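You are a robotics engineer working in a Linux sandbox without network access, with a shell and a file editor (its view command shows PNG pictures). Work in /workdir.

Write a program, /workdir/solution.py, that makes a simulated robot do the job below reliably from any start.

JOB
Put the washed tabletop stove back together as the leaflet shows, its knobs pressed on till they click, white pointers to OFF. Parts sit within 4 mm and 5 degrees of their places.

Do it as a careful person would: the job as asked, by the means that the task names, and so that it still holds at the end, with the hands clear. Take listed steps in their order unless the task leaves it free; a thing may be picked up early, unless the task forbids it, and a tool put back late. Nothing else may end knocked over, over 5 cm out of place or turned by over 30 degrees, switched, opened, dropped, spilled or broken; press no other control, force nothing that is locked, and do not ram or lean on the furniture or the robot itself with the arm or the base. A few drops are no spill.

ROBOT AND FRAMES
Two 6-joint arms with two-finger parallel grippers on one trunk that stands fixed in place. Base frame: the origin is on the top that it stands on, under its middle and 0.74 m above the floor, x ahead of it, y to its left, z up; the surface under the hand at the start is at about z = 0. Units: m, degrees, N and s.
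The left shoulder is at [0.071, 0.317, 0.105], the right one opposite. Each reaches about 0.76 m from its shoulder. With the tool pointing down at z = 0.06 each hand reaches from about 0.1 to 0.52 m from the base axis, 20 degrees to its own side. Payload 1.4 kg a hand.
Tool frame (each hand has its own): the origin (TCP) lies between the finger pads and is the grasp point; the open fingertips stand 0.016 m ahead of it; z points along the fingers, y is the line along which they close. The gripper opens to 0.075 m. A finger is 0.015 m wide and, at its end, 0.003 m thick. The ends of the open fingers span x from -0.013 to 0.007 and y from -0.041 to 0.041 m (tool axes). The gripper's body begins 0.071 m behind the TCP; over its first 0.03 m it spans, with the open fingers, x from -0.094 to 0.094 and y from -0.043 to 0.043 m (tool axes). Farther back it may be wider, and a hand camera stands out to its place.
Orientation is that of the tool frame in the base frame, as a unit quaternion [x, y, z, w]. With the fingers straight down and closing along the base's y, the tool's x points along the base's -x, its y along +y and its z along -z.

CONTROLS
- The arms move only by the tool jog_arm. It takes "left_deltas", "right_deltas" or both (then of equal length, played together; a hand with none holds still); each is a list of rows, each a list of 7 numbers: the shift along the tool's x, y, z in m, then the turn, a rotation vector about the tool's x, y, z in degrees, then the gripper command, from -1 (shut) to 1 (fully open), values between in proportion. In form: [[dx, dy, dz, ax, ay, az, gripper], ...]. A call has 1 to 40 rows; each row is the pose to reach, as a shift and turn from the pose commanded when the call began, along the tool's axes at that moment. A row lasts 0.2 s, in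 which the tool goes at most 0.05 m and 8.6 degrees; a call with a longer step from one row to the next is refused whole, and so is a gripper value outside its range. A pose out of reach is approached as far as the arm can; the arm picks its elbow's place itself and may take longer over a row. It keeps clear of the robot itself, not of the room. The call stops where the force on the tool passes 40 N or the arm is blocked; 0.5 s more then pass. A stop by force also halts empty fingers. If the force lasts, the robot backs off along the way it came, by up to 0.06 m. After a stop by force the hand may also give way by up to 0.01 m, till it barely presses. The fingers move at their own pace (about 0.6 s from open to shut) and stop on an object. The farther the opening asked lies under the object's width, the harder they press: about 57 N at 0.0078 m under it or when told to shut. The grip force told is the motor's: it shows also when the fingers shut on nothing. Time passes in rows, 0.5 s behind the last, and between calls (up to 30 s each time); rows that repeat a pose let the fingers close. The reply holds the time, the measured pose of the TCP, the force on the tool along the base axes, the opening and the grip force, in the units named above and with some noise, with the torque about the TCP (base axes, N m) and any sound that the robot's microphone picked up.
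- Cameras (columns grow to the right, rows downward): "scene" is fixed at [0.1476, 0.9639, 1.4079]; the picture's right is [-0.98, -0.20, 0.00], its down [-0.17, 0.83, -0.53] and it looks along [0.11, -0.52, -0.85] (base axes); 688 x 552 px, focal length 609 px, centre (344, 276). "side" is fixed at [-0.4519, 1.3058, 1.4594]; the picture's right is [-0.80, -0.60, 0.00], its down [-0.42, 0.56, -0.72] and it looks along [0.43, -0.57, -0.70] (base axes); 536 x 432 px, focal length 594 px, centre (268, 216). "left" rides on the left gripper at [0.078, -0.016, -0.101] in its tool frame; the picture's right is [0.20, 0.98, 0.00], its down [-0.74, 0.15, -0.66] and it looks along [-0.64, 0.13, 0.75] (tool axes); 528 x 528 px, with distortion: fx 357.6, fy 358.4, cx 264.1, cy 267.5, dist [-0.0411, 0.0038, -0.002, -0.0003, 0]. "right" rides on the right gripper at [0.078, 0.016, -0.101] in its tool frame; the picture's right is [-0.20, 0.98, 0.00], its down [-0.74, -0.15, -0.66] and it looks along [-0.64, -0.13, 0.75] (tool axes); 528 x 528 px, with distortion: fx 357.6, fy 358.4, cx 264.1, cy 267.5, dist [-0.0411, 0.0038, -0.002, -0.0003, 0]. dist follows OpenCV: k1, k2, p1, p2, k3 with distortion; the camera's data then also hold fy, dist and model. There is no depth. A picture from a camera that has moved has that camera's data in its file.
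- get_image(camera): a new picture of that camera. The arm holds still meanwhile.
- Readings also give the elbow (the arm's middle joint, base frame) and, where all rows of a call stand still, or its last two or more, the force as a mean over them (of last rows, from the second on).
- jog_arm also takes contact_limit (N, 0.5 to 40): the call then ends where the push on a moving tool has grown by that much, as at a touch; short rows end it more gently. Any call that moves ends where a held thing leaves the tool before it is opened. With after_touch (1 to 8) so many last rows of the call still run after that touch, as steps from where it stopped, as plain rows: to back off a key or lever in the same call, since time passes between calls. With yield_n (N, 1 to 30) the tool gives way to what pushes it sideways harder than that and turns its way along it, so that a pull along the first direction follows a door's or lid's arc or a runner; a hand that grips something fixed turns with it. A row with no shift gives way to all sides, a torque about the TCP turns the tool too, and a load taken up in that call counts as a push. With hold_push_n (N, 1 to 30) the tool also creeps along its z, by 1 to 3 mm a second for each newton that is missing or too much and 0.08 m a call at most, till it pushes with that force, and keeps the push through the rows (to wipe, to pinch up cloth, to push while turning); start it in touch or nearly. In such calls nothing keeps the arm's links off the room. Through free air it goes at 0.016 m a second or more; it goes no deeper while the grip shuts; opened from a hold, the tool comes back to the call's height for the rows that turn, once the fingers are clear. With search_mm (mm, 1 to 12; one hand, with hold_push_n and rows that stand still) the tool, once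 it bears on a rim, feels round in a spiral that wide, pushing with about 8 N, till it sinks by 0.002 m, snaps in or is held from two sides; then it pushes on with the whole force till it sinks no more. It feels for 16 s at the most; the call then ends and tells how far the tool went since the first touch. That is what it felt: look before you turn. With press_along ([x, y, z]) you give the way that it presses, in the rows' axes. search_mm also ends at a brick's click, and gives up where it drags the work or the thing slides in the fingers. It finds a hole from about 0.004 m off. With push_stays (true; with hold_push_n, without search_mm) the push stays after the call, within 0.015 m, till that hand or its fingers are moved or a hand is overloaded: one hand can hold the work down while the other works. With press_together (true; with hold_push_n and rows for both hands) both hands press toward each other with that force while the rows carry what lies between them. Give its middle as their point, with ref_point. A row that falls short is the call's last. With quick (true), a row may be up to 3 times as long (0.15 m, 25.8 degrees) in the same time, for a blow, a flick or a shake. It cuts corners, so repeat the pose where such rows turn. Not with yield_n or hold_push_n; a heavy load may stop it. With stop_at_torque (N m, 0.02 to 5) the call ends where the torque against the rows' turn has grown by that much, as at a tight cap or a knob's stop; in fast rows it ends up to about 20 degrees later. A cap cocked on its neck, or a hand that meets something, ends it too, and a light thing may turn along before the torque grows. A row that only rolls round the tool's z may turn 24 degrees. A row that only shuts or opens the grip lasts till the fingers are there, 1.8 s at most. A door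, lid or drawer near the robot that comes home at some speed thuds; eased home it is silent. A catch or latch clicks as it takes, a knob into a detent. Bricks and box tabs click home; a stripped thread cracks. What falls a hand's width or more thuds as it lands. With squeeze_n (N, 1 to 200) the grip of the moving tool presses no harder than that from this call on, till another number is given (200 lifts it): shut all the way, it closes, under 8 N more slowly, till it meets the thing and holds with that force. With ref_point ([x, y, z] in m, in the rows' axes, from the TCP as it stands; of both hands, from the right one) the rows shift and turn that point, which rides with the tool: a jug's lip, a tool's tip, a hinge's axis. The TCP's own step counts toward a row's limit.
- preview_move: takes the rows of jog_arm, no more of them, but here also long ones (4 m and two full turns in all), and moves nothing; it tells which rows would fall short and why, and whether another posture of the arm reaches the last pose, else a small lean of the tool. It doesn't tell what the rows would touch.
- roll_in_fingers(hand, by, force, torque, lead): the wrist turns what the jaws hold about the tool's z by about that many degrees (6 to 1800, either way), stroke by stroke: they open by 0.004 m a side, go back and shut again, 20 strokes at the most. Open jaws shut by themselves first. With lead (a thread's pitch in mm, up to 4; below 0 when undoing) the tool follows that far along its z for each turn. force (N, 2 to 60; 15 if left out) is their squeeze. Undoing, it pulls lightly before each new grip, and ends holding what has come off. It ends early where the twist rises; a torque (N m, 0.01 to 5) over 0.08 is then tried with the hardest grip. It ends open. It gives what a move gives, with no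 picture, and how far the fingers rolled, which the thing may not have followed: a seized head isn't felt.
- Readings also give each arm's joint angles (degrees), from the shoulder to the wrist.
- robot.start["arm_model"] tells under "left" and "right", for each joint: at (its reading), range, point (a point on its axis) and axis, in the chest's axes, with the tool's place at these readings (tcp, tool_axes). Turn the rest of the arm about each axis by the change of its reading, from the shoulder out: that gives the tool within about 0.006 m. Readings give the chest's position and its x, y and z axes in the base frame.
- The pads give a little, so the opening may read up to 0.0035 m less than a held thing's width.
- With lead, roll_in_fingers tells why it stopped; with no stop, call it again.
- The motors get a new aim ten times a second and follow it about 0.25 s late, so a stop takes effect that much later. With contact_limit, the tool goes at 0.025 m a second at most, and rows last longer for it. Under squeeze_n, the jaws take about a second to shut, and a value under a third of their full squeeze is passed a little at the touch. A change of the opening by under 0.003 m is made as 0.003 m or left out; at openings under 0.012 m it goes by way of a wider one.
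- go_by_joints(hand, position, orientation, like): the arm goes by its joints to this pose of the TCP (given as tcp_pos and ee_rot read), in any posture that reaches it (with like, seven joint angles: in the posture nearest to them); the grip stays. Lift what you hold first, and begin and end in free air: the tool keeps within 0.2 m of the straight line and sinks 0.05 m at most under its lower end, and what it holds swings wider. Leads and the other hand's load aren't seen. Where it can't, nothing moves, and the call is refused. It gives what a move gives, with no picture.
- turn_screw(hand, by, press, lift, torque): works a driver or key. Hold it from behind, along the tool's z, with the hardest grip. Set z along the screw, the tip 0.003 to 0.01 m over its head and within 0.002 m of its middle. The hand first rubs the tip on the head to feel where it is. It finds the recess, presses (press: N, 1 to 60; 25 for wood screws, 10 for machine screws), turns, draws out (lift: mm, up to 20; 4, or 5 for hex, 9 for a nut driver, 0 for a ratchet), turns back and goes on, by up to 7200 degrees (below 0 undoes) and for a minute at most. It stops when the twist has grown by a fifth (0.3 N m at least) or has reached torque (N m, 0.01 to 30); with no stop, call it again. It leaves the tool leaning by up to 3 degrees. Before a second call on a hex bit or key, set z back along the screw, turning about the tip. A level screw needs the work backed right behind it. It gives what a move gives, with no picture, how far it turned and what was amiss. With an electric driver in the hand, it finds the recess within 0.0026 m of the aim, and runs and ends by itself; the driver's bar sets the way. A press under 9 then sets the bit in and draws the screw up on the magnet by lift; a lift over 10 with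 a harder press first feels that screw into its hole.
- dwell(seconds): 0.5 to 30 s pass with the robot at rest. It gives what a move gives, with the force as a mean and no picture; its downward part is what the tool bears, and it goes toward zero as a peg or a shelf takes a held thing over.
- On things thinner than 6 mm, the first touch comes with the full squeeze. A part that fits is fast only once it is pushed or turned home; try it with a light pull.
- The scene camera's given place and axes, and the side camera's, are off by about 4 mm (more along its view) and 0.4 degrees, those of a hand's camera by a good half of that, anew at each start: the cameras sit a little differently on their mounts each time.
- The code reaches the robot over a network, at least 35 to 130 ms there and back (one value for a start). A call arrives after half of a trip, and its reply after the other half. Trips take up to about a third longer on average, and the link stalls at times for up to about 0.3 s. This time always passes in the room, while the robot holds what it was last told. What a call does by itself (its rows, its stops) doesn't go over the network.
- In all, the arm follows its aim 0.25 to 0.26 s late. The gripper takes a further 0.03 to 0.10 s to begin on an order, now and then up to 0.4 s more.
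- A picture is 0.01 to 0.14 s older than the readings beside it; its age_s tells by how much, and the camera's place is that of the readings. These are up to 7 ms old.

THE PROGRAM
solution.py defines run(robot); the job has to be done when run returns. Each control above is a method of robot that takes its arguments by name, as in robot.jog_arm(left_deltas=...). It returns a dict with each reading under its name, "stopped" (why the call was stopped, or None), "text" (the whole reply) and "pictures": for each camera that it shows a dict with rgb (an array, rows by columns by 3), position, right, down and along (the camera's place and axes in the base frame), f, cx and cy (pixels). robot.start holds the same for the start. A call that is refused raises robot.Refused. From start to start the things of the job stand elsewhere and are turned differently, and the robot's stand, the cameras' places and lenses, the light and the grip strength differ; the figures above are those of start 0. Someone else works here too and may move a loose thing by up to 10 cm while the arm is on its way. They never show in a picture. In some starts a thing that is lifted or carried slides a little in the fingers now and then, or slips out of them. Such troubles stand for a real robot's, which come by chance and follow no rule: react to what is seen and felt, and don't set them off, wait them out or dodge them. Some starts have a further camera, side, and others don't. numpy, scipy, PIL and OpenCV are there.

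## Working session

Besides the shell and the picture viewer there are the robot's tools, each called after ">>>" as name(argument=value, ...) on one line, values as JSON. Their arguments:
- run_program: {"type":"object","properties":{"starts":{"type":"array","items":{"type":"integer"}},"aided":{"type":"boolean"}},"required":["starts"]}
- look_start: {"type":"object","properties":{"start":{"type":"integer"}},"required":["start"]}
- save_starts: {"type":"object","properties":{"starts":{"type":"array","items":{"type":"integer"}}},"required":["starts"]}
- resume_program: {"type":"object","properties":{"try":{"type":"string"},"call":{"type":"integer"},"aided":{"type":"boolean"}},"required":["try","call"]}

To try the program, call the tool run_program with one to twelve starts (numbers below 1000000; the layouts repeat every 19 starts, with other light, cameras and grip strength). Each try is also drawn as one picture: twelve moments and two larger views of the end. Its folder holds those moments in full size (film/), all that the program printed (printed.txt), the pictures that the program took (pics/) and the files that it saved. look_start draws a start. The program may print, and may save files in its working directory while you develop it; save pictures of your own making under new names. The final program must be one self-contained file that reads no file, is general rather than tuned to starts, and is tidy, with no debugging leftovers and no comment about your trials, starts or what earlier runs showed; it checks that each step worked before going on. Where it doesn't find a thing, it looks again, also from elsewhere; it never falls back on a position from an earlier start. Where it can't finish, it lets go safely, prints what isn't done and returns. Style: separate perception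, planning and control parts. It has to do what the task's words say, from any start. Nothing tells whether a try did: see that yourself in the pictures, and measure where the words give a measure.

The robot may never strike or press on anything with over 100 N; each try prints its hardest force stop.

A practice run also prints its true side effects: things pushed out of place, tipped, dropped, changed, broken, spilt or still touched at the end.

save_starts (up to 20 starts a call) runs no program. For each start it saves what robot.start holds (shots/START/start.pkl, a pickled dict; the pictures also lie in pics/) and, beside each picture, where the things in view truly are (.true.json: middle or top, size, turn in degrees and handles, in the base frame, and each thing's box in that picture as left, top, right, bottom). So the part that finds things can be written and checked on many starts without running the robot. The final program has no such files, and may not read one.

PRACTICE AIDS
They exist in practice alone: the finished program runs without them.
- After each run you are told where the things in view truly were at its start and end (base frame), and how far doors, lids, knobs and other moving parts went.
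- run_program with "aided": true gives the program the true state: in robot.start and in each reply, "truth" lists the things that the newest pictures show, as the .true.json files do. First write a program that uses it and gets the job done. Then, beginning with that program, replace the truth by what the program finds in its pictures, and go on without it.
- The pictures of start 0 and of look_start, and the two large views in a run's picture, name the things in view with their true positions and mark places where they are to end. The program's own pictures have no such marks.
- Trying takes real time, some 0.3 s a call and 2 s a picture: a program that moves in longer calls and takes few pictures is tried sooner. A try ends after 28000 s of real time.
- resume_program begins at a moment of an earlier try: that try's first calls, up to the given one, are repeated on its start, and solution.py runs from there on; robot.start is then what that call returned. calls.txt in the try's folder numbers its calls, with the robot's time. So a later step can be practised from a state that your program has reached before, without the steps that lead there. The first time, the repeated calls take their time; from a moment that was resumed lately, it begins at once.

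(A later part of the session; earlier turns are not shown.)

```bash
cd /workdir/src; cat d_parts.py
```

```text
# ----------------------------------------------------------------------
# The loose parts
# ----------------------------------------------------------------------
# How a family looks from above: its hues, and the radii in mm that it fills and leaves free.
LOOKS = {"bowl": (("cool", "light"), [(25, 48)], [(0, 16), (59, 67)]),
         "ring": (("brass",), [(0, 22)], [(36, 44)]),
         "cover": (("cool", "dark"), [(0, 17)], [(35, 43)]),
         "support": (("cool", "dark"), [(54, 61)], [(41, 48), (68, 75)]),
         "knob": (("red",), [(0, 14)], [(26, 34)])}
# Shiny side walls mirror the wood, so of these parts only the top keeps its hue.
TOPS = {kind: Shape([(0, kind.radius / MM, top - 0.5, top)])
        for kind, top in [(BOWL, 14)] + [(cover, 13.1) for cover in COVERS]}
GAPS = {KNOB: Shape(boxes=[POINTER]), BOWL: Shape([(0, 21.3, 2.5, 3)])}
MOST_OBLIQUE = {"bowl": 76, "ring": 85, "cover": 62, "support": 72, "knob": 80}
LEAST_SCORE = {"bowl": 0.52, "ring": 0.6, "cover": 0.6, "support": 0.52, "knob": 0.6}
STRIPE = np.array([[x, 0, 25.2] for x in (3, 5.5, 8, 10.5, 13)]) * MM
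PRONGS = np.vstack([[[r, 0, z] for r, z in ((38, 40), (44, 40), (50, 40), (56, 40), (60, 40), (60, 30), (60, 22))]
                    @ rot_z(yaw * DEG).T for yaw in (45, 135, 225, 315)]) * MM


def hues(view):
    """Maps of how brass, red, cool (unlike wood), dark and light each pixel is."""
    if view.hues is None:
        logs = np.log(cv2.GaussianBlur(view.rgb, (0, 0), 0.8) + 6)
        u, v = logs[..., 0] - logs[..., 1], logs[..., 1] - logs[..., 2]
        view.hues = {"brass": np.clip((v - 0.6 * u - 0.17) / 0.16, 0, 1),
                     "red": np.clip((u - 0.7 * v - 0.27) / 0.3, 0, 1),
                     "cool": np.clip(0.5 - u - v, 0, 0.8) * 2, "dark": -logs.mean(2) * 0.7}
        view.hues["light"] = -view.hues["dark"]
        red = view.hues["red"]
        holes = cv2.morphologyEx(red, cv2.MORPH_CLOSE, np.ones((13, 13))) - red
        view.hues["stripe"] = cv2.GaussianBlur(holes * np.exp(logs[..., 1]) / 100, (0, 0), 2.5)
    return view.hues


def hue_at(view, hue, points):
    return view.lens.lookup(hues(view)[hue], view.project(points))


def plan_view(view, height, cell):
    """A grid of points at a height round the camera, and which of them the view shows steeply enough."""
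    x, y = np.meshgrid(*(np.arange(-0.48, 0.48, cell) + middle for middle in view.eye[:2]), indexing="ij")
    points = np.stack([x, y, 0 * x + height], -1)
    valid = view.shows(points, 1) & (-unit(points - view.eye)[..., 2] > np.cos(68 * DEG))
    return points, valid.astype(np.float32)


def peaks_of(score, points, least):
    peaks = (score > least) & (score == cv2.dilate(score, np.ones((11, 11))))
    return points[peaks][np.argsort(-score[peaks])]


def seeds(view, family, level, covers):
    """Places on a level where the picture has a patch of the family's hue and size."""
    cell = 0.003
    names, filled, free = LOOKS[family]
    points, valid = plan_view(view, level + 0.009, cell)
    pixels = view.project(points)
    radius = np.hypot(*np.mgrid[-25:26, -25:26]) * cell / MM
    kernels = [sum((a <= radius) & (radius <= b) for a, b in zones).astype(np.float32) for zones in (filled, free)]
    shares = [cv2.filter2D(valid, -1, kernel / kernel.sum()) for kernel in kernels]
    score = 0
    for name in names:
        patch = view.sample(hues(view)[name], pixels) * valid
        inside, outside = (cv2.filter2D(patch, -1, kernel / kernel.sum()) / np.maximum(share, 0.1)
                           for kernel, share in zip(kernels, shares))
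        score = np.maximum(score, (inside - outside) * (shares[0] > 0.55) * (shares[1] > 0.35))
    places = peaks_of(score, points, 0.25)
    return places[view.unhidden(places, covers)][:10] - 0.009 * UP


def rim_seeds(view, kind, level):
    """Places on a level where the picture has a round edge of a part's size, whatever its hue."""
    cell, rim = 0.002, kind.shape.tubes[:, 1].max()
    points, valid = plan_view(view, level + 0.012, cell)
    along, across = np.gradient(view.sample(view.rgb, view.project(points)).mean(2))
    slope = along + 1j * across
    field = slope ** 2 / (abs(slope) ** 2 + 16) * valid
    u, v = np.mgrid[-36:37, -36:37] * cell
    kernel = np.exp(2j * np.arctan2(v, u)) * (abs(np.hypot(u, v) - rim) < 0.002 + 0.05 * rim)
    score = sum(cv2.filter2D(part(field), -1, part(kernel) / abs(kernel).sum()) for part in (np.real, np.imag))
    return peaks_of(score, points, 0.08)[:8] - 0.012 * UP


def edge_step(view, kind, frame):
    return max(0.002, min(kind.radius / 16, 0.0035), norm(frame[:3, 3] - view.eye) / 110)


def match_outline(view, kind, frame, width, covers):
    """Measurement rows for the places near a part's outline where its hue ends."""
    step = edge_step(view, kind, frame)
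    points, outwards = visible_edges(view, TOPS.get(kind, kind.shape), frame, 1.3 * step, covers, True)
    if kind in GAPS:
        inner, away = visible_edges(view, GAPS[kind], frame, 0.6 * step, covers, True)
        points, outwards = np.vstack([points, inner]), np.vstack([outwards, -away])
    if not len(points):
        return np.zeros((0, 8))
    drop = 0
    for name in LOOKS[kind.family][0]:
        values, steps = profiles(view, points, outwards, np.ceil(2 * width) + 3, hues(view)[name])
        drop = drop + np.maximum(values[:, :-4] - values[:, 4:], 0)
    offsets, heights = best_peak(drop + 1e-4, steps[2:-2], width)
    return np.c_[points, view.slopes(points, outwards), offsets, np.clip((heights - 0.04) / 0.12, 0, 1)]


def match_part(view, kind, frame, width, covers):
    return match_edges(view, *visible_edges(view, kind.shape, frame, edge_step(view, kind, frame), covers), width)


def fit(match, view, kind, frame, spread, widths, covers=(), start=None):
    """A part's pose that fits the picture, within a spread of the given pose."""
    return adjust(lambda trial, width: match(view, kind, trial, width, covers),
                  frame, frame @ shift(z=kind.height / 2), spread, widths, start)[0]


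def confirmed(found, slack):
    """The share of the measured edges that lie where they should."""
    return (found[:, 7] * np.exp(-0.5 * (found[:, 6] / slack) ** 2)).sum() / (len(found) + 3)


def agreement(match, view, kind, frame, covers=(), slack=0.9):
    return confirmed(match(view, kind, frame, slack, covers), slack)


def share_in_view(view, kind, frame, covers=()):
    points = apply(frame, outline(kind))
    return (view.shows(points) & view.unhidden(points, covers)).mean()


def has_hue(view, kind, frame):
    points = apply(frame, kind.face)
    points = points[view.shows(points, 1)]
    if not len(points):
        return False
    brass, red, cool = (hue_at(view, name, points).mean() for name in ("brass", "red", "cool"))
    if kind.family in ("ring", "knob"):
        return (brass if kind.family == "ring" else red) > 0.6
    around = hue_at(view, "cool", apply(frame, kind.face * [1.8, 1.8, 1])).mean()
    return brass < 0.3 and red < 0.3 and cool > max(0.45, around - 0.25 if kind.family == "cover" else 0)


def best_turn(view, kind, frame):
    """The pose turned about its axis to where a support's prongs or a knob's stripe are seen."""
    if not kind.turns:
        return frame
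    trials = frame @ pose(rot_z(np.linspace(0, 2 * np.pi / kind.turns, 36, False)))
    if kind is KNOB:
        return trials[hue_at(view, "stripe", apply(trials, STRIPE)).sum(1).argmax()]
    points = apply(trials, PRONGS)
    likeness = hue_at(view, "dark", points) - hues(view)["dark"].min() + hue_at(view, "cool", points)
    seen = view.shows(points, 0)
    return trials[np.where(seen, likeness, np.median(likeness)).sum(1).argmax()]


def upright(frame, level):
    return pose(rot_z(yaw_of(frame)), (frame[0, 3], frame[1, 3], level))


def slide_to(view, kind, frame, level):
    """The pose moved along the line of sight until its underside is on a level."""
    ray = apply(frame, UP * kind.height / 2) - view.eye
    return shift(*(ray * (level - frame[2, 3]) / ray[2])) @ frame


def rated(view, kind, frame, covers):
    """A part at a pose, with how well edges, outline and hue bear it out."""
    edges = agreement(match_part, view, kind, frame, covers)
    border = agreement(match_outline, view, kind, frame, covers, 1.5)
    return Thing(kind, frame, np.sqrt(edges * border) * has_hue(view, kind, frame), norm(frame[:3, 3] - view.eye))


def fit_lying(view, kind, frame, covers):
    """A part that lies flat near the given pose."""
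    spread = [0.01, 0.01, 0.005, DEG / 2, DEG / 2, 0.3]
    trial = fit(match_outline, view, kind, best_turn(view, kind, frame), spread, (7, 4), covers)
    trial = best_turn(view, kind, shift(z=frame[2, 3] - trial[2, 3]) @ trial)
    rough = fit(match_outline, view, kind, trial, spread, (4, 2), covers)
    if agreement(match_outline, view, kind, rough, covers, 2.5) < 0.35:
        return Thing(kind, rough)
    starts = [rough] + [slide_to(view, kind, rough, frame[2, 3] + dz) for dz in (0.003, -0.007)
                        if kind in (KNOB, BOWL) and abs(rough[2, 3] - frame[2, 3] - dz) > 0.003]
    fits = [fit(match_part, view, kind, start, spread, (2, 1.2, 1, 1), covers) for start in starts]
    return max((rated(view, kind, trial, covers) for trial in fits), key=lambda thing: thing.score)


def leaning(kind, frame, heading, lean):
    """A pose tilted about the part's middle towards a compass direction."""
    middle = shift(z=kind.height / 2)
    return frame @ middle @ pose(rot_z(heading) @ rot_y(lean) @ rot_z(-heading)) @ inv(middle)


def fit_leaning(view, kind, frame, covers):
    """A part that lies tilted over an edge, near the given pose."""
    lean = min(0.45, 0.01 / kind.radius)
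    spread = [0.008, 0.008, 0.004, lean / 2, lean / 2, 0.3]
    trials = []
    for heading in np.arange(0, 360, 60 if kind is KNOB else 120) * DEG:
        trial = leaning(kind, frame, heading, lean)
        for widths in ((5, 3), (3, 2)):
            trial = fit(match_outline, view, kind, best_turn(view, kind, trial), spread, widths, covers)
        trials.append(rated(view, kind, fit(match_part, view, kind, trial, spread, (2.5, 1.5, 1), covers), covers))
    return max(trials, key=lambda thing: thing.score)


def well_seen(view, thing, covers):
    family = thing.kind.family
    facing = unit(view.eye - thing.middle) @ thing.frame[:3, 2] > np.cos(MOST_OBLIQUE[family] * DEG)
    return (facing and thing.score > LEAST_SCORE[family]
            and share_in_view(view, thing.kind, thing.frame, covers) > 0.6)


def identify(view, family, place, covers):
    """The part of a family that best explains the picture at a place, or None."""
    kinds, level = [kind for kind in KINDS if kind.family == family], place[2]
    flat = [fit_lying(view, kind, shift(*place), covers) for kind in kinds]
    best = max(flat, key=lambda thing: thing.score - 3 * abs(thing.frame[2, 3] - level))
    if 0.15 < best.score < 0.78 and family != "cover":
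        for thing in sorted(flat, key=lambda thing: -thing.score)[:2]:
            start = upright(slide_to(view, thing.kind, thing.frame, level), level)
            tilted = fit_leaning(view, thing.kind, start, covers)
            steepest = min(0.75, 0.016 / thing.kind.radius)
            if tilted.score > best.score + 0.04 and 5 * DEG < tilt_of(tilted.frame) < steepest:
                best = tilted
    on_level = abs(best.frame[2, 3] - level) < 0.006 + 0.05 * norm(view.eye - place)
    return best if on_level and well_seen(view, best, covers) else None


def track(view, kind, frame, spread, covers, doubt):
    """A part near an expected pose, up to doubt pixels away; its score is the share of edges found."""
    widths = [width for width in (12, 8, 5, 3) if width <= doubt] + [2, 1.2, 1, 1]
    level = np.minimum(spread, [np.inf] * 3 + [0.01] * 2 + [np.inf])
    starts = [(frame, widths), (fit(match_part, view, kind, frame, level, widths[-6:-2], covers), widths[-3:]),
              (fit(match_outline, view, kind, frame, spread, widths[:-2], covers), widths[-4:])]
    fits = [fit(match_part, view, kind, frame, spread, tail, covers, start) for start, tail in starts]
    seen = [Thing(kind, trial, agreement(match_part, view, kind, trial, covers, 1.1),
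                  norm(trial[:3, 3] - view.eye)) for trial in fits]
    return max(seen, key=lambda thing: thing.score - 0.5 * tilt_of(inv(frame) @ thing.frame))


def fit_fallen(view, kind, frame, covers):
    """A part near a pose that may lie higher or lower than that, and lean on something."""
    lean = min(0.45, 0.014 / kind.radius)
    spread = [0.01] * 3 + [lean / 2] * 2 + [0.3]
    starts = [frame] + [leaning(kind, frame, heading * DEG, lean) for heading in range(0, 360, 72)]
    trials = [track(view, kind, best_turn(view, kind, start), spread, covers, 12) for start in starts]
    trials.sort(key=lambda thing: -thing.score)
    trials += [track(view, kind, best_turn(view, kind, thing.frame), spread, covers, 5) for thing in trials[:2]]
    best = max(trials, key=lambda thing: thing.score - 0.1 * tilt_of(thing.frame))
    best.score *= has_hue(view, kind, best.frame)
    return best


def track_held(view, kind, tool, hold):
    """A part in the fingers, where it may have slid along the pads or turned between them."""
    spread = [0.002] * 3 + [0.04] * 3
    seen = track(view, kind, tool @ hold, spread, [], 8)
    if seen.score < 0.55:
        tips = shift(z=0.01)
        turns = [rot_y(turn * DEG) for turn in range(-40, 41, 8)] + [rot_x(turn * DEG) for turn in (-22, -12, 12, 22)]
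        slides = [shift(z=-drop) @ tool @ tips @ pose(turn) @ inv(tips) @ hold
                  for drop in (0, 0.005, 0.01) for turn in turns]
        slides.sort(key=lambda frame: -agreement(match_part, view, kind, frame, [], 3))
        for frame in slides[:6]:
            slid = track(view, kind, frame, spread, [], 8)
            seen = slid if slid.score > seen.score + 0.05 else seen
    return seen


def rests_at(seen, target):
    """Whether a part that has been seen lies at a pose, as far as a picture can tell."""
    off = inv(target) @ seen.frame
    if seen.kind is GUARD:
        ends = np.array([[0, y, GUARD.height / 2] for y in (-0.19, 0.19)])
        return seen.score > 0.45 and (abs(apply(off, ends) - ends) < [0.005, 0.006, 0.013]).all()
    turned = abs(yaw_of(off)) > 4.5 * DEG and seen.kind.turns
    return (seen.score > 0.45 and norm(off[:2, 3]) < 0.0045 and abs(off[2, 3]) < HOME
            and tilt_of(off) < 4.5 * DEG and not turned)


def sight_seat(view, kind, seat, covers):
    """A seat's pose as a view shows what the part goes onto there; None if that isn't there."""
    shape, place = kind.guide
    middle = (seat @ place)[:3, 3]
    covers = [body for body in covers if body[0] is not shape or norm(body[1][:3, 3] - middle) > 0.02]

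    def measure(frame, width):
        return match_edges(view, *visible_edges(view, shape, frame @ place, 0.0015, covers), width)

    seen, _ = adjust(measure, seat, seat, [0.002, 0.002, 0.0008] + [0.002] * 3, (5, 3, 2, 1.2, 1, 1))
    return seen if confirmed(measure(seen, 1.1), 1.1) > 0.35 else None


def edge_directions(view):
    """A map of the picture's edges: twice their direction as a phase, their clearness as a size up to 1."""
    if view.directions is None:
        down, across = np.gradient(cv2.GaussianBlur(view.rgb, (0, 0), 1), axis=(0, 1))
        slope = across + 1j * down
        field = (slope ** 2).sum(2) / ((abs(slope) ** 2).sum(2) + 15)
        view.directions = cv2.GaussianBlur(field.real, (0, 0), 1) + 1j * cv2.GaussianBlur(field.imag, (0, 0), 1)
    return view.directions


def swings(pivot, across, up, roll=0.0):
    """Turns of the guard about the point of its trim at y = pivot.

    They take its farther end up to so far across and up or down, and its lower edge up to roll aside.
    """
    lever, centre = GUARD.radius + abs(pivot), shift(0, pivot, GUARD.height)
    across, up, roll = (grid.ravel() for grid in np.meshgrid(
        *(np.linspace(-reach, reach, 2 * round(reach / 0.0015) + 1) for reach in (across, up, roll))))
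    return centre @ pose(rot_z(across / lever) @ rot_x(up / lever) @ rot_y(roll / GUARD.height)) @ inv(centre)


def slides(reach):
    """Shifts of the guard along its length."""
    return pose(pos=np.outer(np.arange(-reach, reach, 0.001), [0, 1, 0]))


def best_move(views, shape, frame, moves, covers):
    """The pose after that one of the moves which lays the most of a shape's edges on edges in the pictures."""
    trials, scores = frame @ moves, 0
    for view in views:
        points, normals = visible_edges(view, shape, frame, 0.003, covers)
        local = view.local(apply(trials @ inv(frame), points))
        found = view.lens.lookup(edge_directions(view), view.lens.pixels(local))
        along = (found * (normals @ [1, -1j]) ** 2).real
        scores = scores + ((along - 0.35) * view.lens.shows(local)) @ np.maximum(norm(points - view.eye), 0.2) ** -2
    return trials[np.argmax(scores)]


def sight_guard(views, shape, frame, searches, covers):
    """The guard as several views show a shape of it, after trying each set of moves in turn."""
    def measure(trial, width):
        return np.vstack([match_edges(view, *visible_edges(view, shape, trial, 0.003, covers), width)
                          for view in views])

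    for moves in searches:
        frame = best_move(views, shape, frame, moves, covers)
    spread = [0.002, 0.002, 0.0005, 0.002, 0.002, 0.01] if shape is TRIM else [0.002] * 3 + [0.01, 0.03, 0.01]
    seen, _ = adjust(measure, frame, frame @ shift(z=GUARD.height), spread, (2.5, 1.5, 1.2, 1))
    return Thing(GUARD, seen, confirmed(measure(seen, 1.1), 1.1))


def standing_guard(views, frame, covers):
    """The guard in its holders, where its plate mirrors the board and only the trim can be made out."""
    line = [swings(end, 0.012, 0) for end in (GUARD.radius, -GUARD.radius)]
    return sight_guard(views, TRIM, frame, 2 * (line + [slides(0.06)]), covers)


def guard_on_stove(views, frame, covers):
    """The guard as it was let go: either end may be in its clip, on it or beside it."""
    line = [swings(end, 0.015, 0.03, 0.003) for end in (GUARD.radius, -GUARD.radius)]
    return sight_guard(views, GUARD.shape, frame, 2 * (line + [slides(0.015)]), covers)


def guard_in_hand(views, frame, grip, end, covers):
    """The guard held at y = grip, where it may have sagged or turned, as views of its end at y = end show it."""
    for reach in (0.036, 0.12):
        searches = [swings(grip, 0.009, reach, 0.003), slides(0.03), swings(end, 0.004, 0.012),
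                    swings(grip, 0.004, 0.006, 0.006), slides(0.01)]
        seen = sight_guard(views, GUARD.shape, frame, searches, covers)
        if seen.score > 0.45:
            break
    return seen


def overlap(a, b):
    if GUARD in (a.kind, b.kind):
        return a.kind is b.kind
    return norm(a.middle - b.middle) < 0.8 * (a.kind.radius + b.kind.radius)


def merit(thing):
    """How much a sighting counts against others of the same place."""
    return thing.score - max(thing.range - 0.25, 0) + 3 * thing.kind.radius + 0.25 * thing.kind.is_wide


def mistakable(view, thing, other):
    """Whether a part seen in a view may really be the other one, nearer or farther along the line of sight."""
    similar = thing.kind.family == other.kind.family or (thing.kind.is_wide and other.kind.is_wide)
    return similar and norm(np.cross(unit(thing.middle - view.eye), other.middle - view.eye)) < 0.4 * other.kind.radius


def find_parts(view, level, covers):
    """All round parts that a view shows at about a level."""
    fits = [identify(view, family, place, covers) for family in LOOKS
            for place in seeds(view, family, level, covers)]
    found = []
    for thing in sorted(filter(None, fits), key=merit, reverse=True):
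        if not any(overlap(thing, other) for other in found):
            found.append(thing)
    return found


def find_guard(views, level):
    """Rough pose of the guard standing on a level: a long grey bar at the height of its trim."""
    cell = 0.002
    x, y = np.meshgrid(np.arange(0, 0.75, cell), np.arange(-0.9, 0.9, cell), indexing="ij")
    points = np.stack([x, y, 0 * x + level + GUARD.height - 0.002], -1)
    total, count = 0, 0
    for view in views:
        shown = (view.shows(points) & (norm(points - view.eye) < 0.5)).astype(np.float32)
        patch = view.sample(hues(view)["cool"] + 0.5 * hues(view)["dark"], view.project(points))
        ridge = np.clip(cv2.morphologyEx(patch, cv2.MORPH_TOPHAT, np.ones((9, 9))), 0, 0.4)
        total, count = total + ridge * shown, count + shown
    evidence = total / (count + 0.3)
    u, v = np.mgrid[-110:111, -110:111] * cell
    best = 0.05, None
    for yaw in np.arange(0, 180, 1.5) * DEG:
        across, along = abs(u * np.cos(yaw) + v * np.sin(yaw)), abs(v * np.cos(yaw) - u * np.sin(yaw))
        bar = (across < 0.004) & (along < 0.2)
        beside = (across < 0.014) & (along < 0.215) & ((across > 0.007) | (along > 0.203))
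        score = cv2.filter2D(evidence, -1, (bar / bar.sum() - beside / beside.sum()).astype(np.float32))
        index = np.unravel_index(score.argmax(), score.shape)
        if score[index] > best[0]:
            best = score[index], pose(rot_z(yaw), (x[index], y[index], level))
    return best[1]
```

```bash
cd /workdir/src; cat e_motion.py f_grasps.py
```

```text
# ======================================================================
# Planning
# ======================================================================
@functools.lru_cache(None)
def hand_spheres(side, opening):
    """Centres in the tool frame and radii that cover fingers, housing and camera."""
    fingers = np.vstack([finger_points(opening, sign, 5) for sign in (1, -1)])
    housing = [[x, y, -0.088] for x in np.linspace(-0.08, -0.008, 4) for y in (-0.03, 0, 0.03)]
    camera = [[x, y - 0.016 * side, z] for y in (-0.014, 0.014)
              for x, z in ((0.087, -0.09), (0.104, -0.111), (0.067, -0.108), (0.04, -0.115))]
    radii = np.r_[np.clip(-0.12 * fingers[:, 2], 0, None), [0.02] * len(housing), [0.005] * len(camera)]
    return np.vstack([fingers, housing, camera]), radii


def link_spheres(side, q):
    """Centres and radii that cover the arm from the elbow to the back of the hand."""
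    tool, points, axes = chain(side, q)
    elbow, pitch, swivel = (points[..., k, :] for k in (2, 3, 4))
    links = [(elbow, pitch, 6), (swivel - 0.07 * axes[..., 4, :], swivel, 2),
             (swivel, tool[..., :3, 3] + tool[..., :3, :3] @ [-0.044, 0, -0.11], 2)]
    centres = [a + (b - a) * k / n for a, b, n in links for k in range(n + 1)]
    return np.stack(centres, -2), np.full(len(centres), 0.042)


def arm_points(side, q):
    """Points spread over a whole arm."""
    tool, joints, _ = chain(side, q)
    return np.vstack([np.linspace(joints[0], joints[2], 4), link_spheres(side, q)[0],
                      apply(tool, hand_spheres(side, FULL_OPENING)[0][::12])])


def segment_distance(points, a, b):
    along, offset = (b - a)[:, None], points - a[:, None]
    share = np.clip((offset * along).sum(-1) / (along * along).sum(-1), 0, 1)
    return norm(offset - share[..., None] * along)


def own_gap(side, q, opening):
    """How much nearer the robot would let the hand come to its own upper arm and foot."""
    tool, joints, _ = chain(side, q)
    centres, radii = hand_spheres(side, round(opening, 3))
    points, is_camera = apply(tool, centres), centres[:, 0] > 0.03
    upper_arm = segment_distance(points, joints[:, 1], joints[:, 2]) - np.where(is_camera, 0.037, 0.047)
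    return (np.minimum(upper_arm, FOOT.distance(points - arm_base(side)) - 0.026) - radii).min(1)


@dataclasses.dataclass
class Space:
    """The room that one arm has: floor, fixed and loose bodies, the other arm and its own links."""
    model: ArmModel
    bodies: list
    other_arm: np.ndarray
    floor: float
    tried: list = ()        # tool poses that have led to setbacks

    def gaps(self, points, radii, far=0.04):
        """Distance of each sphere from the nearest body, up to far."""
        gaps = np.full(points.shape[:-1], far) + radii
        low, high = points.min((0, 1)) - 0.09, points.max((0, 1)) + 0.09
        for shape, frame in self.bodies:
            if norm(frame[:3, 3] - np.clip(frame[:3, 3], low, high)) < shape.reach:
                near = ((points - frame[:3, 3]) ** 2).sum(-1) < (shape.reach + far + radii) ** 2
                gaps[near] = np.minimum(gaps[near], shape.distance(apply(inv(frame), points[near])))
        return gaps - radii

    def distances(self, q, opening, load=None):
        """For each posture, how near arm, hand and load (points in the tool frame) come to
        any body, and the height of their lowest point."""
        q = np.atleast_2d(q)
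        points, radii = hand_spheres(self.model.side, round(opening, 3))
        if load is not None:
            points, radii = np.vstack([points, load]), np.r_[radii, np.zeros(len(load))]
        points = apply(self.model.tool(q), points)
        own = own_gap(self.model.side, q, opening)
        if load is not None:
            joints = apply(self.model.base, chain(self.model.side, q)[1])
            own = np.minimum.reduce([own] + [
                segment_distance(points[:, -len(load):], joints[:, k], joints[:, k + 1]).min(1) - 0.04 for k in (1, 2)])
        links, link_radii = link_spheres(self.model.side, q)
        coarse = np.concatenate([points[:, ::12], links], 1)
        apart = norm(coarse[:, :, None] - self.other_arm).min((1, 2)) - 0.1
        points, radii = np.concatenate([points, links], 1), np.r_[radii, link_radii]
        return np.minimum.reduce([self.gaps(points, radii).min(1), apart, own]), (points[..., 2] - radii).min(1)

    def clearance(self, q, opening, load=None):
        gap, lowest = self.distances(q, opening, load)
        return np.minimum(gap, lowest - self.floor)

    def route(self, start, goal, opening, load=None):
        """Postures from start to goal that keep as clear of everything as can be, or None."""
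        ramp = 0.25 * np.linspace(0, 1, 33)
        ends = self.distances([start, goal], opening, load)
        wanted = [np.minimum(most, np.minimum(first + ramp, last + ramp[::-1]))
                  for most, (first, last) in zip((0.025, self.floor + 0.025), ends)]
        best = np.inf, None
        for path in detours(start, goal):
            if (joint_room(path).min() < min(0, joint_room(path[[0, -1]]).min()) - DEG
                    or path[:, 2].min() < min(start[2], goal[2], 55 * DEG) - DEG):
                continue
            gap, lowest = self.distances(path, opening, load)
            short = (max((wanted[0] - gap).max(), 0.5 * (wanted[1] - lowest).max())
                     + 10 * max((np.minimum(wanted[0], 0) - gap).max(), 0))
            detour = (abs(np.diff(path, axis=0)).sum(0) - abs(goal - start)).max()
            best = min(best, (short + 0.005 * detour, path), key=lambda option: option[0])
            if short < 0.003:
                break
        return best[1]


def detours(start, goal):
    """Paths between two postures: straight in the joints, then arched, then bent more and more at random."""
    even = np.linspace(0, 1, 33)[:, None]
    share = even - 0.7 * np.sin(2 * np.pi * even) / (2 * np.pi)
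    plateau = np.sin(np.pi / 2 * np.clip(np.minimum(share, 1 - share) / 0.3, 0, 1))

    def bent(arch, dwell, bulge=0.0):
        across = np.clip((share - dwell) / (1 - 2 * dwell), 0, 1)
        path = start + (goal - start) * across + bulge * np.sin(np.pi * across)
        rise = arch * DEG * plateau[:, 0]
        path[:, 1] -= rise
        path[:, 3] += np.clip(JOINT_HIGH[3] - 2 * DEG - path[:, 3], -90, rise)
        return path

    for arch, dwell in ((0, 0), (3, 0), (6, 0), (6, 0.2), (12, 0), (12, 0.2), (20, 0), (20, 0.25), (32, 0.25)):
        yield bent(arch, dwell)
    dice = np.random.default_rng(0)
    for size in np.linspace(0.3, 1.3, 160):
        turret, fold, swivel, roll = dice.normal(0, [15, 20, 10, 25]) * DEG * size
        yield bent(dice.uniform(0, 30) * size, dice.uniform(0.05, 0.3),
                   np.array([turret, -fold, fold, 0, swivel, roll]))


def parking(space):
    """A folded posture, turned as far away from the other arm as there is room for."""
    q = np.array([[heading * space.model.side, -8, 94, 78, 0, 0] for heading in range(75, 0, -10)]) * DEG
    return q[np.argmax(np.minimum(space.clearance(q, FULL_OPENING), 0.04))]


def viewpoints(model, target, distances):
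    """Postures from which the hand's camera has the target in the free part of its picture."""
    heading = np.arctan2(*(target - arm_base(model.side))[1::-1])
    yaw, lean, distance = (grid.ravel() for grid in np.meshgrid(
        heading + np.arange(-90, 91, 18) * DEG, np.arange(-30, 51, 8) * DEG, distances))
    rot = tool_rotation(yaw, lean)
    ray = rot @ model.mount[:3, :3] @ unit(np.array([0, -0.42, 1]))
    q, room = model.joints(pose(rot, target - ray * distance[:, None] - rot @ model.mount[:3, 3]))
    return q[room > 4 * DEG]


def overviews(model):
    """Postures that hold the camera high over the arm's whole working area."""
    heading, reach, height, lean, turn = (grid.ravel() for grid in np.meshgrid(
        np.arange(-100, 101, 12.5) * DEG, [0.16, 0.24, 0.32, 0.4, 0.48], [0.13, 0.19, 0.25],
        np.arange(-20, 41, 10) * DEG, np.array([-70, 0, 70]) * DEG))
    place = np.c_[reach * np.cos(heading), reach * np.sin(heading), height] + arm_base(model.side) * [1, 1, 0]
    q, room = model.joints(pose(tool_rotation(heading + turn, lean), place))
    return q[room > 4 * DEG]


def coverage(model, lens, q, points, margin, farthest):
    """For each posture, which points its picture would show well enough."""
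    camera = model.tool(q) @ model.mount
    rays = points - camera[:, None, :3, 3]
    steep = -unit(rays)[..., 2] > np.cos(60 * DEG)
    return lens.shows(apply(inv(camera), points), margin) & steep & (norm(rays) < farthest)


def first_clear(space, q, costs, opening, least=0.02):
    """The cheapest of the postures that keeps its distance from everything, or None."""
    order = np.argsort(costs)[:np.isfinite(costs).sum()]
    for k in range(0, len(order), 20):
        batch = order[k:k + 20]
        clear = space.clearance(q[batch], opening) > least
        if clear.any():
            return q[batch[clear.argmax()]]
    return None


REGRIP_COST, SLANT_COST = 2.0, 2.5
LEANS = np.array([-55, -45, -35, -24, -12, 0, 8, 16, 24, 30, 35, 40, 45, 52, 60, 68])
# How far, in degrees, the jaws may be askew to a part and still right it as they close.
SLANTS = {"bowl": 12, "ring": 9, "cover": 4, "support": 15, "guard": 0, "knob": 18}


def pinch(place, heading, lean, tip, band):
    """The tool's pose with its fingertips at the height tip, and its pads round place within a band of heights."""
    rot = tool_rotation(heading * DEG, lean * DEG)
    pad = np.array([[x, 0, z] for z in np.linspace(0.016, -0.02, 37) for x in np.arange(
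        FINGER_FRONT, np.interp(-z, -FINGER[:, 0], FINGER[:, 1]), -MM)])
    lift = tip * MM - (pad[pad[:, 2] > 0] @ rot[2]).min()
    heights = (pad @ rot[2] + lift) / MM
    touching = pad[(band[0] <= heights) & (heights <= band[1])]
    foremost = touching[touching[:, 2] > touching[:, 2].max() - 0.0135]
    return pose(rot, np.r_[np.array(place) * MM - rot[:2] @ foremost.mean(0), lift])


def part_gaps(kind, tools, ahead):
    """How near a shut hand at these poses comes to a part, leaving out what is farther ahead along the tool."""
    centres, radii = (np.concatenate(both) for both in zip(*(hand_spheres(side, 0.0) for side in SIDE.values())))
    counted = centres[:, 2] < ahead
    return (kind.shape.distance(apply(tools, centres[counted])) - radii[counted]).min(1)


@functools.lru_cache(None)
def grips(kind):
    """The ways to hold a part: tool poses in its frame, widths between the pads, and costs."""
    across, prong = 2 * kind.radius / MM, 51 * np.sqrt(0.5)
    holds = {  # place, heading, height of the fingertips, band of heights that is gripped, width, cost
        "bowl": [((0, y), 0, 5.5, (5.5, 14), 2, 0) for y in (-51, 51)],
        "ring": [((0, 0), 0, tip, (tip, 17), across, cost) for tip, cost in ((4.5, 0), (8, 0.7))],
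        "cover": [((0, 0), 0, 4.5, (6, 13.1), across, 0)],
        "support": [((prong, prong), heading, 28, (34, 44.5), 5.2, 0) for heading in (45, 225)],
        "guard": [((0, y), 90, tip, (67, 75), 8, cost + aside)
                  for y, aside in ((-75, 6), (-60, 2.5), (-30, 1), (0, 0), (30, 1))
                  for tip, cost in ((40, 0), (49, 0.3), (58, 1))],
        "knob": [((0, 0), heading, 12, (12, 25), 10.8, 0) for heading in (0, 180)]
                + [((0, 0), heading, 12, (12, 25), 29.2, 1.5) for heading in (90, 270)]
                + [((0, 0), heading, 3, (3, 8.9), across, 2) for heading in range(0, 360, 20)],
    }[kind.family]
    rows = [(pinch(place, heading, lean, tip, band), width * MM, cost)
            for place, heading, tip, band, width, cost in holds for lean in LEANS]
    tools, widths, costs = (np.array(column) for column in zip(*rows))
    return tools, widths, np.where(part_gaps(kind, tools, -0.06) > 0.004, costs, np.inf)


def alike(kind, frame):
    """All poses in which a part is as good as in the given one."""
    return frame @ pose(rot_z(np.linspace(0, 2 * np.pi, kind.turns or 36, False)))


def open_for(width):
    return min(width + 0.022, FULL_OPENING)


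def hover_height(kind):
    """How far a part is lifted before it goes sideways; a support has to clear the whole burner."""
    return {"support": 0.06, "guard": 0.044}.get(kind.family, 0.04)


def tool_costs(space, tools, opening, hover, floor, caution=1.0, spare=0.0):
    """How awkward each tool pose is to come down to from a height; inf if it can't be done.

    spare is the room that the joints should have left for moves round that pose.
    """
    (high, room_above), (low, room) = space.model.joints(shift(z=hover) @ tools), space.model.joints(tools)
    room = np.minimum(room, room_above)
    usable = room > 3 * DEG * caution
    costs = np.full(len(tools), np.inf)
    if usable.any():
        high, low = high[usable], low[usable]
        gap, lowest = space.distances(np.vstack([low, (low + high) / 2, high]), opening)
        gap, lowest = gap.reshape(3, -1).min(0), lowest[:len(low)]
        lean = np.arccos(np.clip(-tools[usable, 2, 2], -1, 1))
        cost = ((lean / (28 * DEG)) ** 2 + np.clip(1.5 - (room[usable] - spare) / (7 * DEG), 0, None) ** 2
                + np.clip(1.5 - low[:, 2] / (30 * DEG), 0, None) * 2 + np.clip(2 - gap / 0.006, 0, None) ** 2
                + (low[:, 4] / (45 * DEG)) ** 2 + (low[:, 5] / (150 * DEG)) ** 2)
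        costs[usable] = np.where((gap > 0.002 * caution) & (lowest > floor + 0.001), cost, np.inf)
    for tried in space.tried:
        apart = norm((tools - tried)[:, :3, 3]) / 0.08 + norm((tools - tried)[:, :3, :3].reshape(-1, 9)) / 0.6
        costs += 2 * np.clip(1 - apart / 2, 0, None)
    return costs


def slanted(holds, widths, slant):
    """Grips with the hand tipped sideways about its fingertips, and raised to keep the lower one clear."""
    closing, tips = holds[:, :3, 1], apply(holds, [[0, 0, 0.014]])[:, 0]
    turn = pose(Rotation.from_rotvec(np.cross(closing, UP) * slant).as_matrix())
    rise = np.clip((widths / 2 + 0.011) * abs(np.sin(slant)) - 0.0025, 0, None)
    return pose(pos=tips + np.outer(rise, UP)) @ turn @ pose(pos=-tips) @ holds


def grip_costs(space, kind, frame, slant=0.0):
    """For each of a part's grips: the cost of using it at a pose, the tool's pose, and the part's in the tool.

    slant is in units of what the part tolerates.
    """
    holds, widths, _ = grips(kind)
    turned = alike(kind, frame)
    tools = turned[:, None] @ slanted(holds, widths, slant * SLANTS[kind.family] * DEG)
    floor = max(apply(frame, outline(kind))[:, 2].min(), frame[2, 3] - 0.002)
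    costs, spare = np.empty(tools.shape[:2]), 8 * DEG * (kind is GUARD)
    for width in np.unique(widths):
        some = tools[:, widths == width]
        costs[:, widths == width] = tool_costs(space, some.reshape(-1, 4, 4), open_for(width),
                                               hover_height(kind), floor, spare=spare).reshape(some.shape[:2])
    best = costs.argmin(0)
    return (costs.min(0) + SLANT_COST * abs(slant) ** 1.5, tools[best, np.arange(len(holds))],
            inv(turned[best] @ holds) @ frame)


def tipping_cost(degrees):
    """The price of setting a part down on one edge, from where it rocks flat."""
    return np.where(abs(degrees) <= 30, (degrees / 15) ** 2, np.inf)


def tipped(kind, place, hold):
    """Poses in which a held part may be let go at a free place, level or on one edge, and their costs."""
    closing = unit(hold[1, :3] * [1, 1, 0])
    angles = np.array([0] if kind is GUARD else [0, -10, 10, -20, 20, -30, 30])
    vectors = np.vstack([np.outer(angles, closing), np.outer(angles[1:5], np.cross(closing, UP))])
    turns = pose(Rotation.from_rotvec(vectors * DEG).as_matrix())
    turns[:, 2, 3] = -apply(turns, outline(kind))[..., 2].min(1)
    spins = np.arange(0, 360, {KNOB: 360, GUARD: 180}.get(kind, 10)) * DEG
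    poses = place @ pose(rot_z(spins))[:, None] @ turns
    return poses.reshape(-1, 4, 4), np.tile(tipping_cost(norm(vectors)), len(poses))


@dataclasses.dataclass
class Transfer:
    """One arm takes a part with a grip and sets it down: on a seat, or where it can be gripped anew."""
    cost: float
    arm: str
    tool: np.ndarray
    hold: np.ndarray        # the part's pose in the tool frame once the pads have lined it up
    width: float
    target: np.ndarray
    guided: bool            # whether the part goes over a guide there
    final: bool


def plan_transfer(spaces, thing, seat, stops, arms=tuple(SIDE)):
    """The first leg of the easiest way to bring a part to a seat, with one stop if that helps.

    Each stop is a pose, and whether the part has to go over a guide there.
    """
    kind = thing.kind
    _, widths, own = grips(kind)
    picks = [(name, *grip_costs(spaces[name], kind, thing.frame)) for name in arms]
    for slant in (1, 1.7, 2.4) if SLANTS[kind.family] else ():
        if min((pick[1] + own).min() for pick in picks) > SLANT_COST * slant ** 1.5 + 1:
            picks += [(name, *grip_costs(spaces[name], kind, thing.frame, way * slant))
                      for name in arms for way in (-1, 1)]
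    finals = {name: 1.5 * grip_costs(space, kind, seat)[0] for name, space in spaces.items()}

    def leg(places, extra, target, guided, final):
        for name, costs, tools, holds in picks:
            costs = costs + own + places[name]
            k = costs.argmin()
            yield Transfer(costs[k] + extra, name, tools[k], holds[k], widths[k], target, guided, final)

    best = min(leg(finals, 0, seat, True, True), key=lambda plan: plan.cost)
    least = min((pick[1] + own).min() for pick in picks) + min(costs.min() for costs in finals.values())
    for stop, guided in stops if best.cost > least + REGRIP_COST else ():
        there = {name: grip_costs(space, kind, stop)[0] for name, space in spaces.items()}
        onward = REGRIP_COST + min((there[name] + own + finals[name]).min() for name in spaces)
        if not guided:
            there = {name: (costs.reshape(-1, 1, len(LEANS)) + tipping_cost(LEANS[:, None] - LEANS)).min(2).ravel()
                     for name, costs in there.items()}
        best = min(best, *leg({name: 0.6 * costs for name, costs in there.items()}, onward, stop, guided, False),
                   key=lambda plan: plan.cost)
    return best if np.isfinite(best.cost) else None


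NUDGE = 0.055


@functools.lru_cache(None)
def pokes(kind):
    """Poses from which the shut fingers push a part along x: from behind it, or from within if it is hollow."""
    heading, lean, roll = (grid.ravel() * DEG for grid in np.meshgrid(
        np.arange(0, 360, 30), np.arange(-30, 51, 10), [-20, 0, 20]))
    rot, bore = tool_rotation(heading, lean) @ rot_x(roll), kind.shape.tubes[:, 0].max()
    tools = np.vstack([pose(rot, [x, 0, min(kind.height - 0.003, 0.013)] - 0.012 * rot[..., 2])
                       for x in [-kind.radius - 0.012] + [bore - 0.012] * int(bore > 0)])
    return tools[part_gaps(kind, tools, 0.02) > 0.002]


def plan_nudge(space, thing, limit):
    """A push that takes a part to where it is easy to grip, as the tool's pose and its way.

    None if there is none that costs less than the limit.
    """
    kind, hover, floor = thing.kind, hover_height(thing.kind), thing.frame[2, 3]
    best = limit, None
    for turn in rot_z(np.arange(0, 360, 15) * DEG):
        way, tools = NUDGE * turn[:, 0], pose(turn, np.r_[thing.middle[:2], floor]) @ pokes(kind)
        frames = pose(pos=np.outer([0.2, 0.4, 0.6, 0.8], way)) @ thing.frame
        if space.gaps(apply(frames, outline(kind)), 0).min() < 0.002:
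            continue
        afterwards = min((grip_costs(space, kind, frames[-1], slant)[0] + grips(kind)[2]).min() for slant in (-1, 0, 1))
        if afterwards < best[0]:
            costs = (afterwards + 2 * tool_costs(space, tools, 0, hover, floor)
                     + tool_costs(space, shift(*way) @ tools, 0, hover, floor))
            best = min(best, (costs.min(), (tools[costs.argmin()], way)), key=lambda option: option[0])
    return best[1]


def board_spots(things):
    """Places that are known to be on a board: where parts lie flat on it, and halfway between those."""
    flat = [thing.frame[:3, 3] for thing in things if thing.kind is not GUARD
            and tilt_of(thing.frame) < 3 * DEG and abs(thing.frame[2, 3] - BOARD_HEIGHT) < 0.005]
    return [(a + b) / 2 for k, a in enumerate(flat) for b in flat[k:] if norm(a - b) < 0.4]


def free_spots(spots, kind, things):
    """For each arm, the two handiest of the spots where a part would lie clear of the things."""
    def is_free(spot):
        return all(thing.kind.shape.distance(apply(inv(thing.frame), [spot + 0.005 * UP]))[0]
                   > kind.radius + (0.035 if thing.kind is GUARD else 0.012)
                   and (thing.kind is GUARD or norm(spot - thing.middle) > thing.kind.radius) for thing in things)

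    free = list(filter(is_free, spots))
    return [shift(*spot) for side in SIDE.values()
            for spot in sorted(free, key=lambda spot: abs(norm((spot - arm_base(side))[:2]) - 0.36))[:2]]


def descent(start, gate, end):
    """Heights for the rows of a straight way down, and the number of the row at the gate."""
    gate = min(gate, start - 0.012)
    above = np.linspace(start, gate, 8)
    return np.r_[above, np.linspace(gate, end, int((gate - end) / 0.003) + 2)[1:]], len(above) - 1


# Marks for the guard, in mm: each end across its slot, shift towards the first end, each end's height.
# One end after the other zigzags down onto its clip, so that it drops into the slot as it brushes over it.
ZIGZAG = np.outer((-1) ** np.arange(20), [1, 1, 0, 0, 0])
FIRST_END_IN = np.vstack([np.linspace([0, 0, -6, 40, 50], [0, 0, -6, 14, 35], 20) + 3.3 * ZIGZAG, [0, 0, -5, 8, 35]])
SECOND_END_IN = np.vstack([np.linspace([0, 0, 4, 12, 36], [0, 0, 5, 10, 14], 16) + 2.8 * ZIGZAG[:16],
                           [[0, 0, 3, 4, 7], [0, 0, 1, -3, -3]]])


def guard_poses(seat, first, marks):
    """Poses of the guard over its seat; first is the side (1 or -1) of the end that goes ahead."""
    across_first, across_second, along, height_first, height_second = marks.T * MM
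    slope = first / (2 * GUARD.radius)
    turn = rot_z(slope * (across_second - across_first)) @ rot_x(slope * (height_first - height_second))
    place = np.c_[(across_first + across_second) / 2, first * along, (height_first + height_second) / 2]
    return seat @ pose(turn, place)


def guard_ends(seat, first, frame):
    """The lower corners of the guard, first end first, in the frame of its seat."""
    return apply(inv(seat) @ frame, np.outer([first, -first], [0, GUARD.radius, 0]))


def centred(hold, planned):
    """A part's pose in the tool frame once the pads have lined it up as planned along their closing axis."""
    turn = Rotation.align_vectors([[0, 1, 0]], [hold[:3, :3] @ planned[1, :3]])[0].as_matrix()
    tips = shift(z=0.012)
    hold = tips @ pose(turn) @ inv(tips) @ hold
    return shift(y=planned[1, 3] - hold[1, 3]) @ hold


def settled(seen, before):
    """A newly seen pose, level if it is nearly so, and not spun about the axis of a round part."""
    frame = seen.frame
    if tilt_of(frame) < 3 * DEG and seen.kind is not GUARD:
        middle = shift(z=seen.kind.height / 2)
        frame = pose(rot_z(yaw_of(frame)), (frame @ middle)[:3, 3]) @ inv(middle)
    return frame if seen.kind.turns else frame @ pose(rot_z(yaw_of(inv(frame) @ before)))
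```

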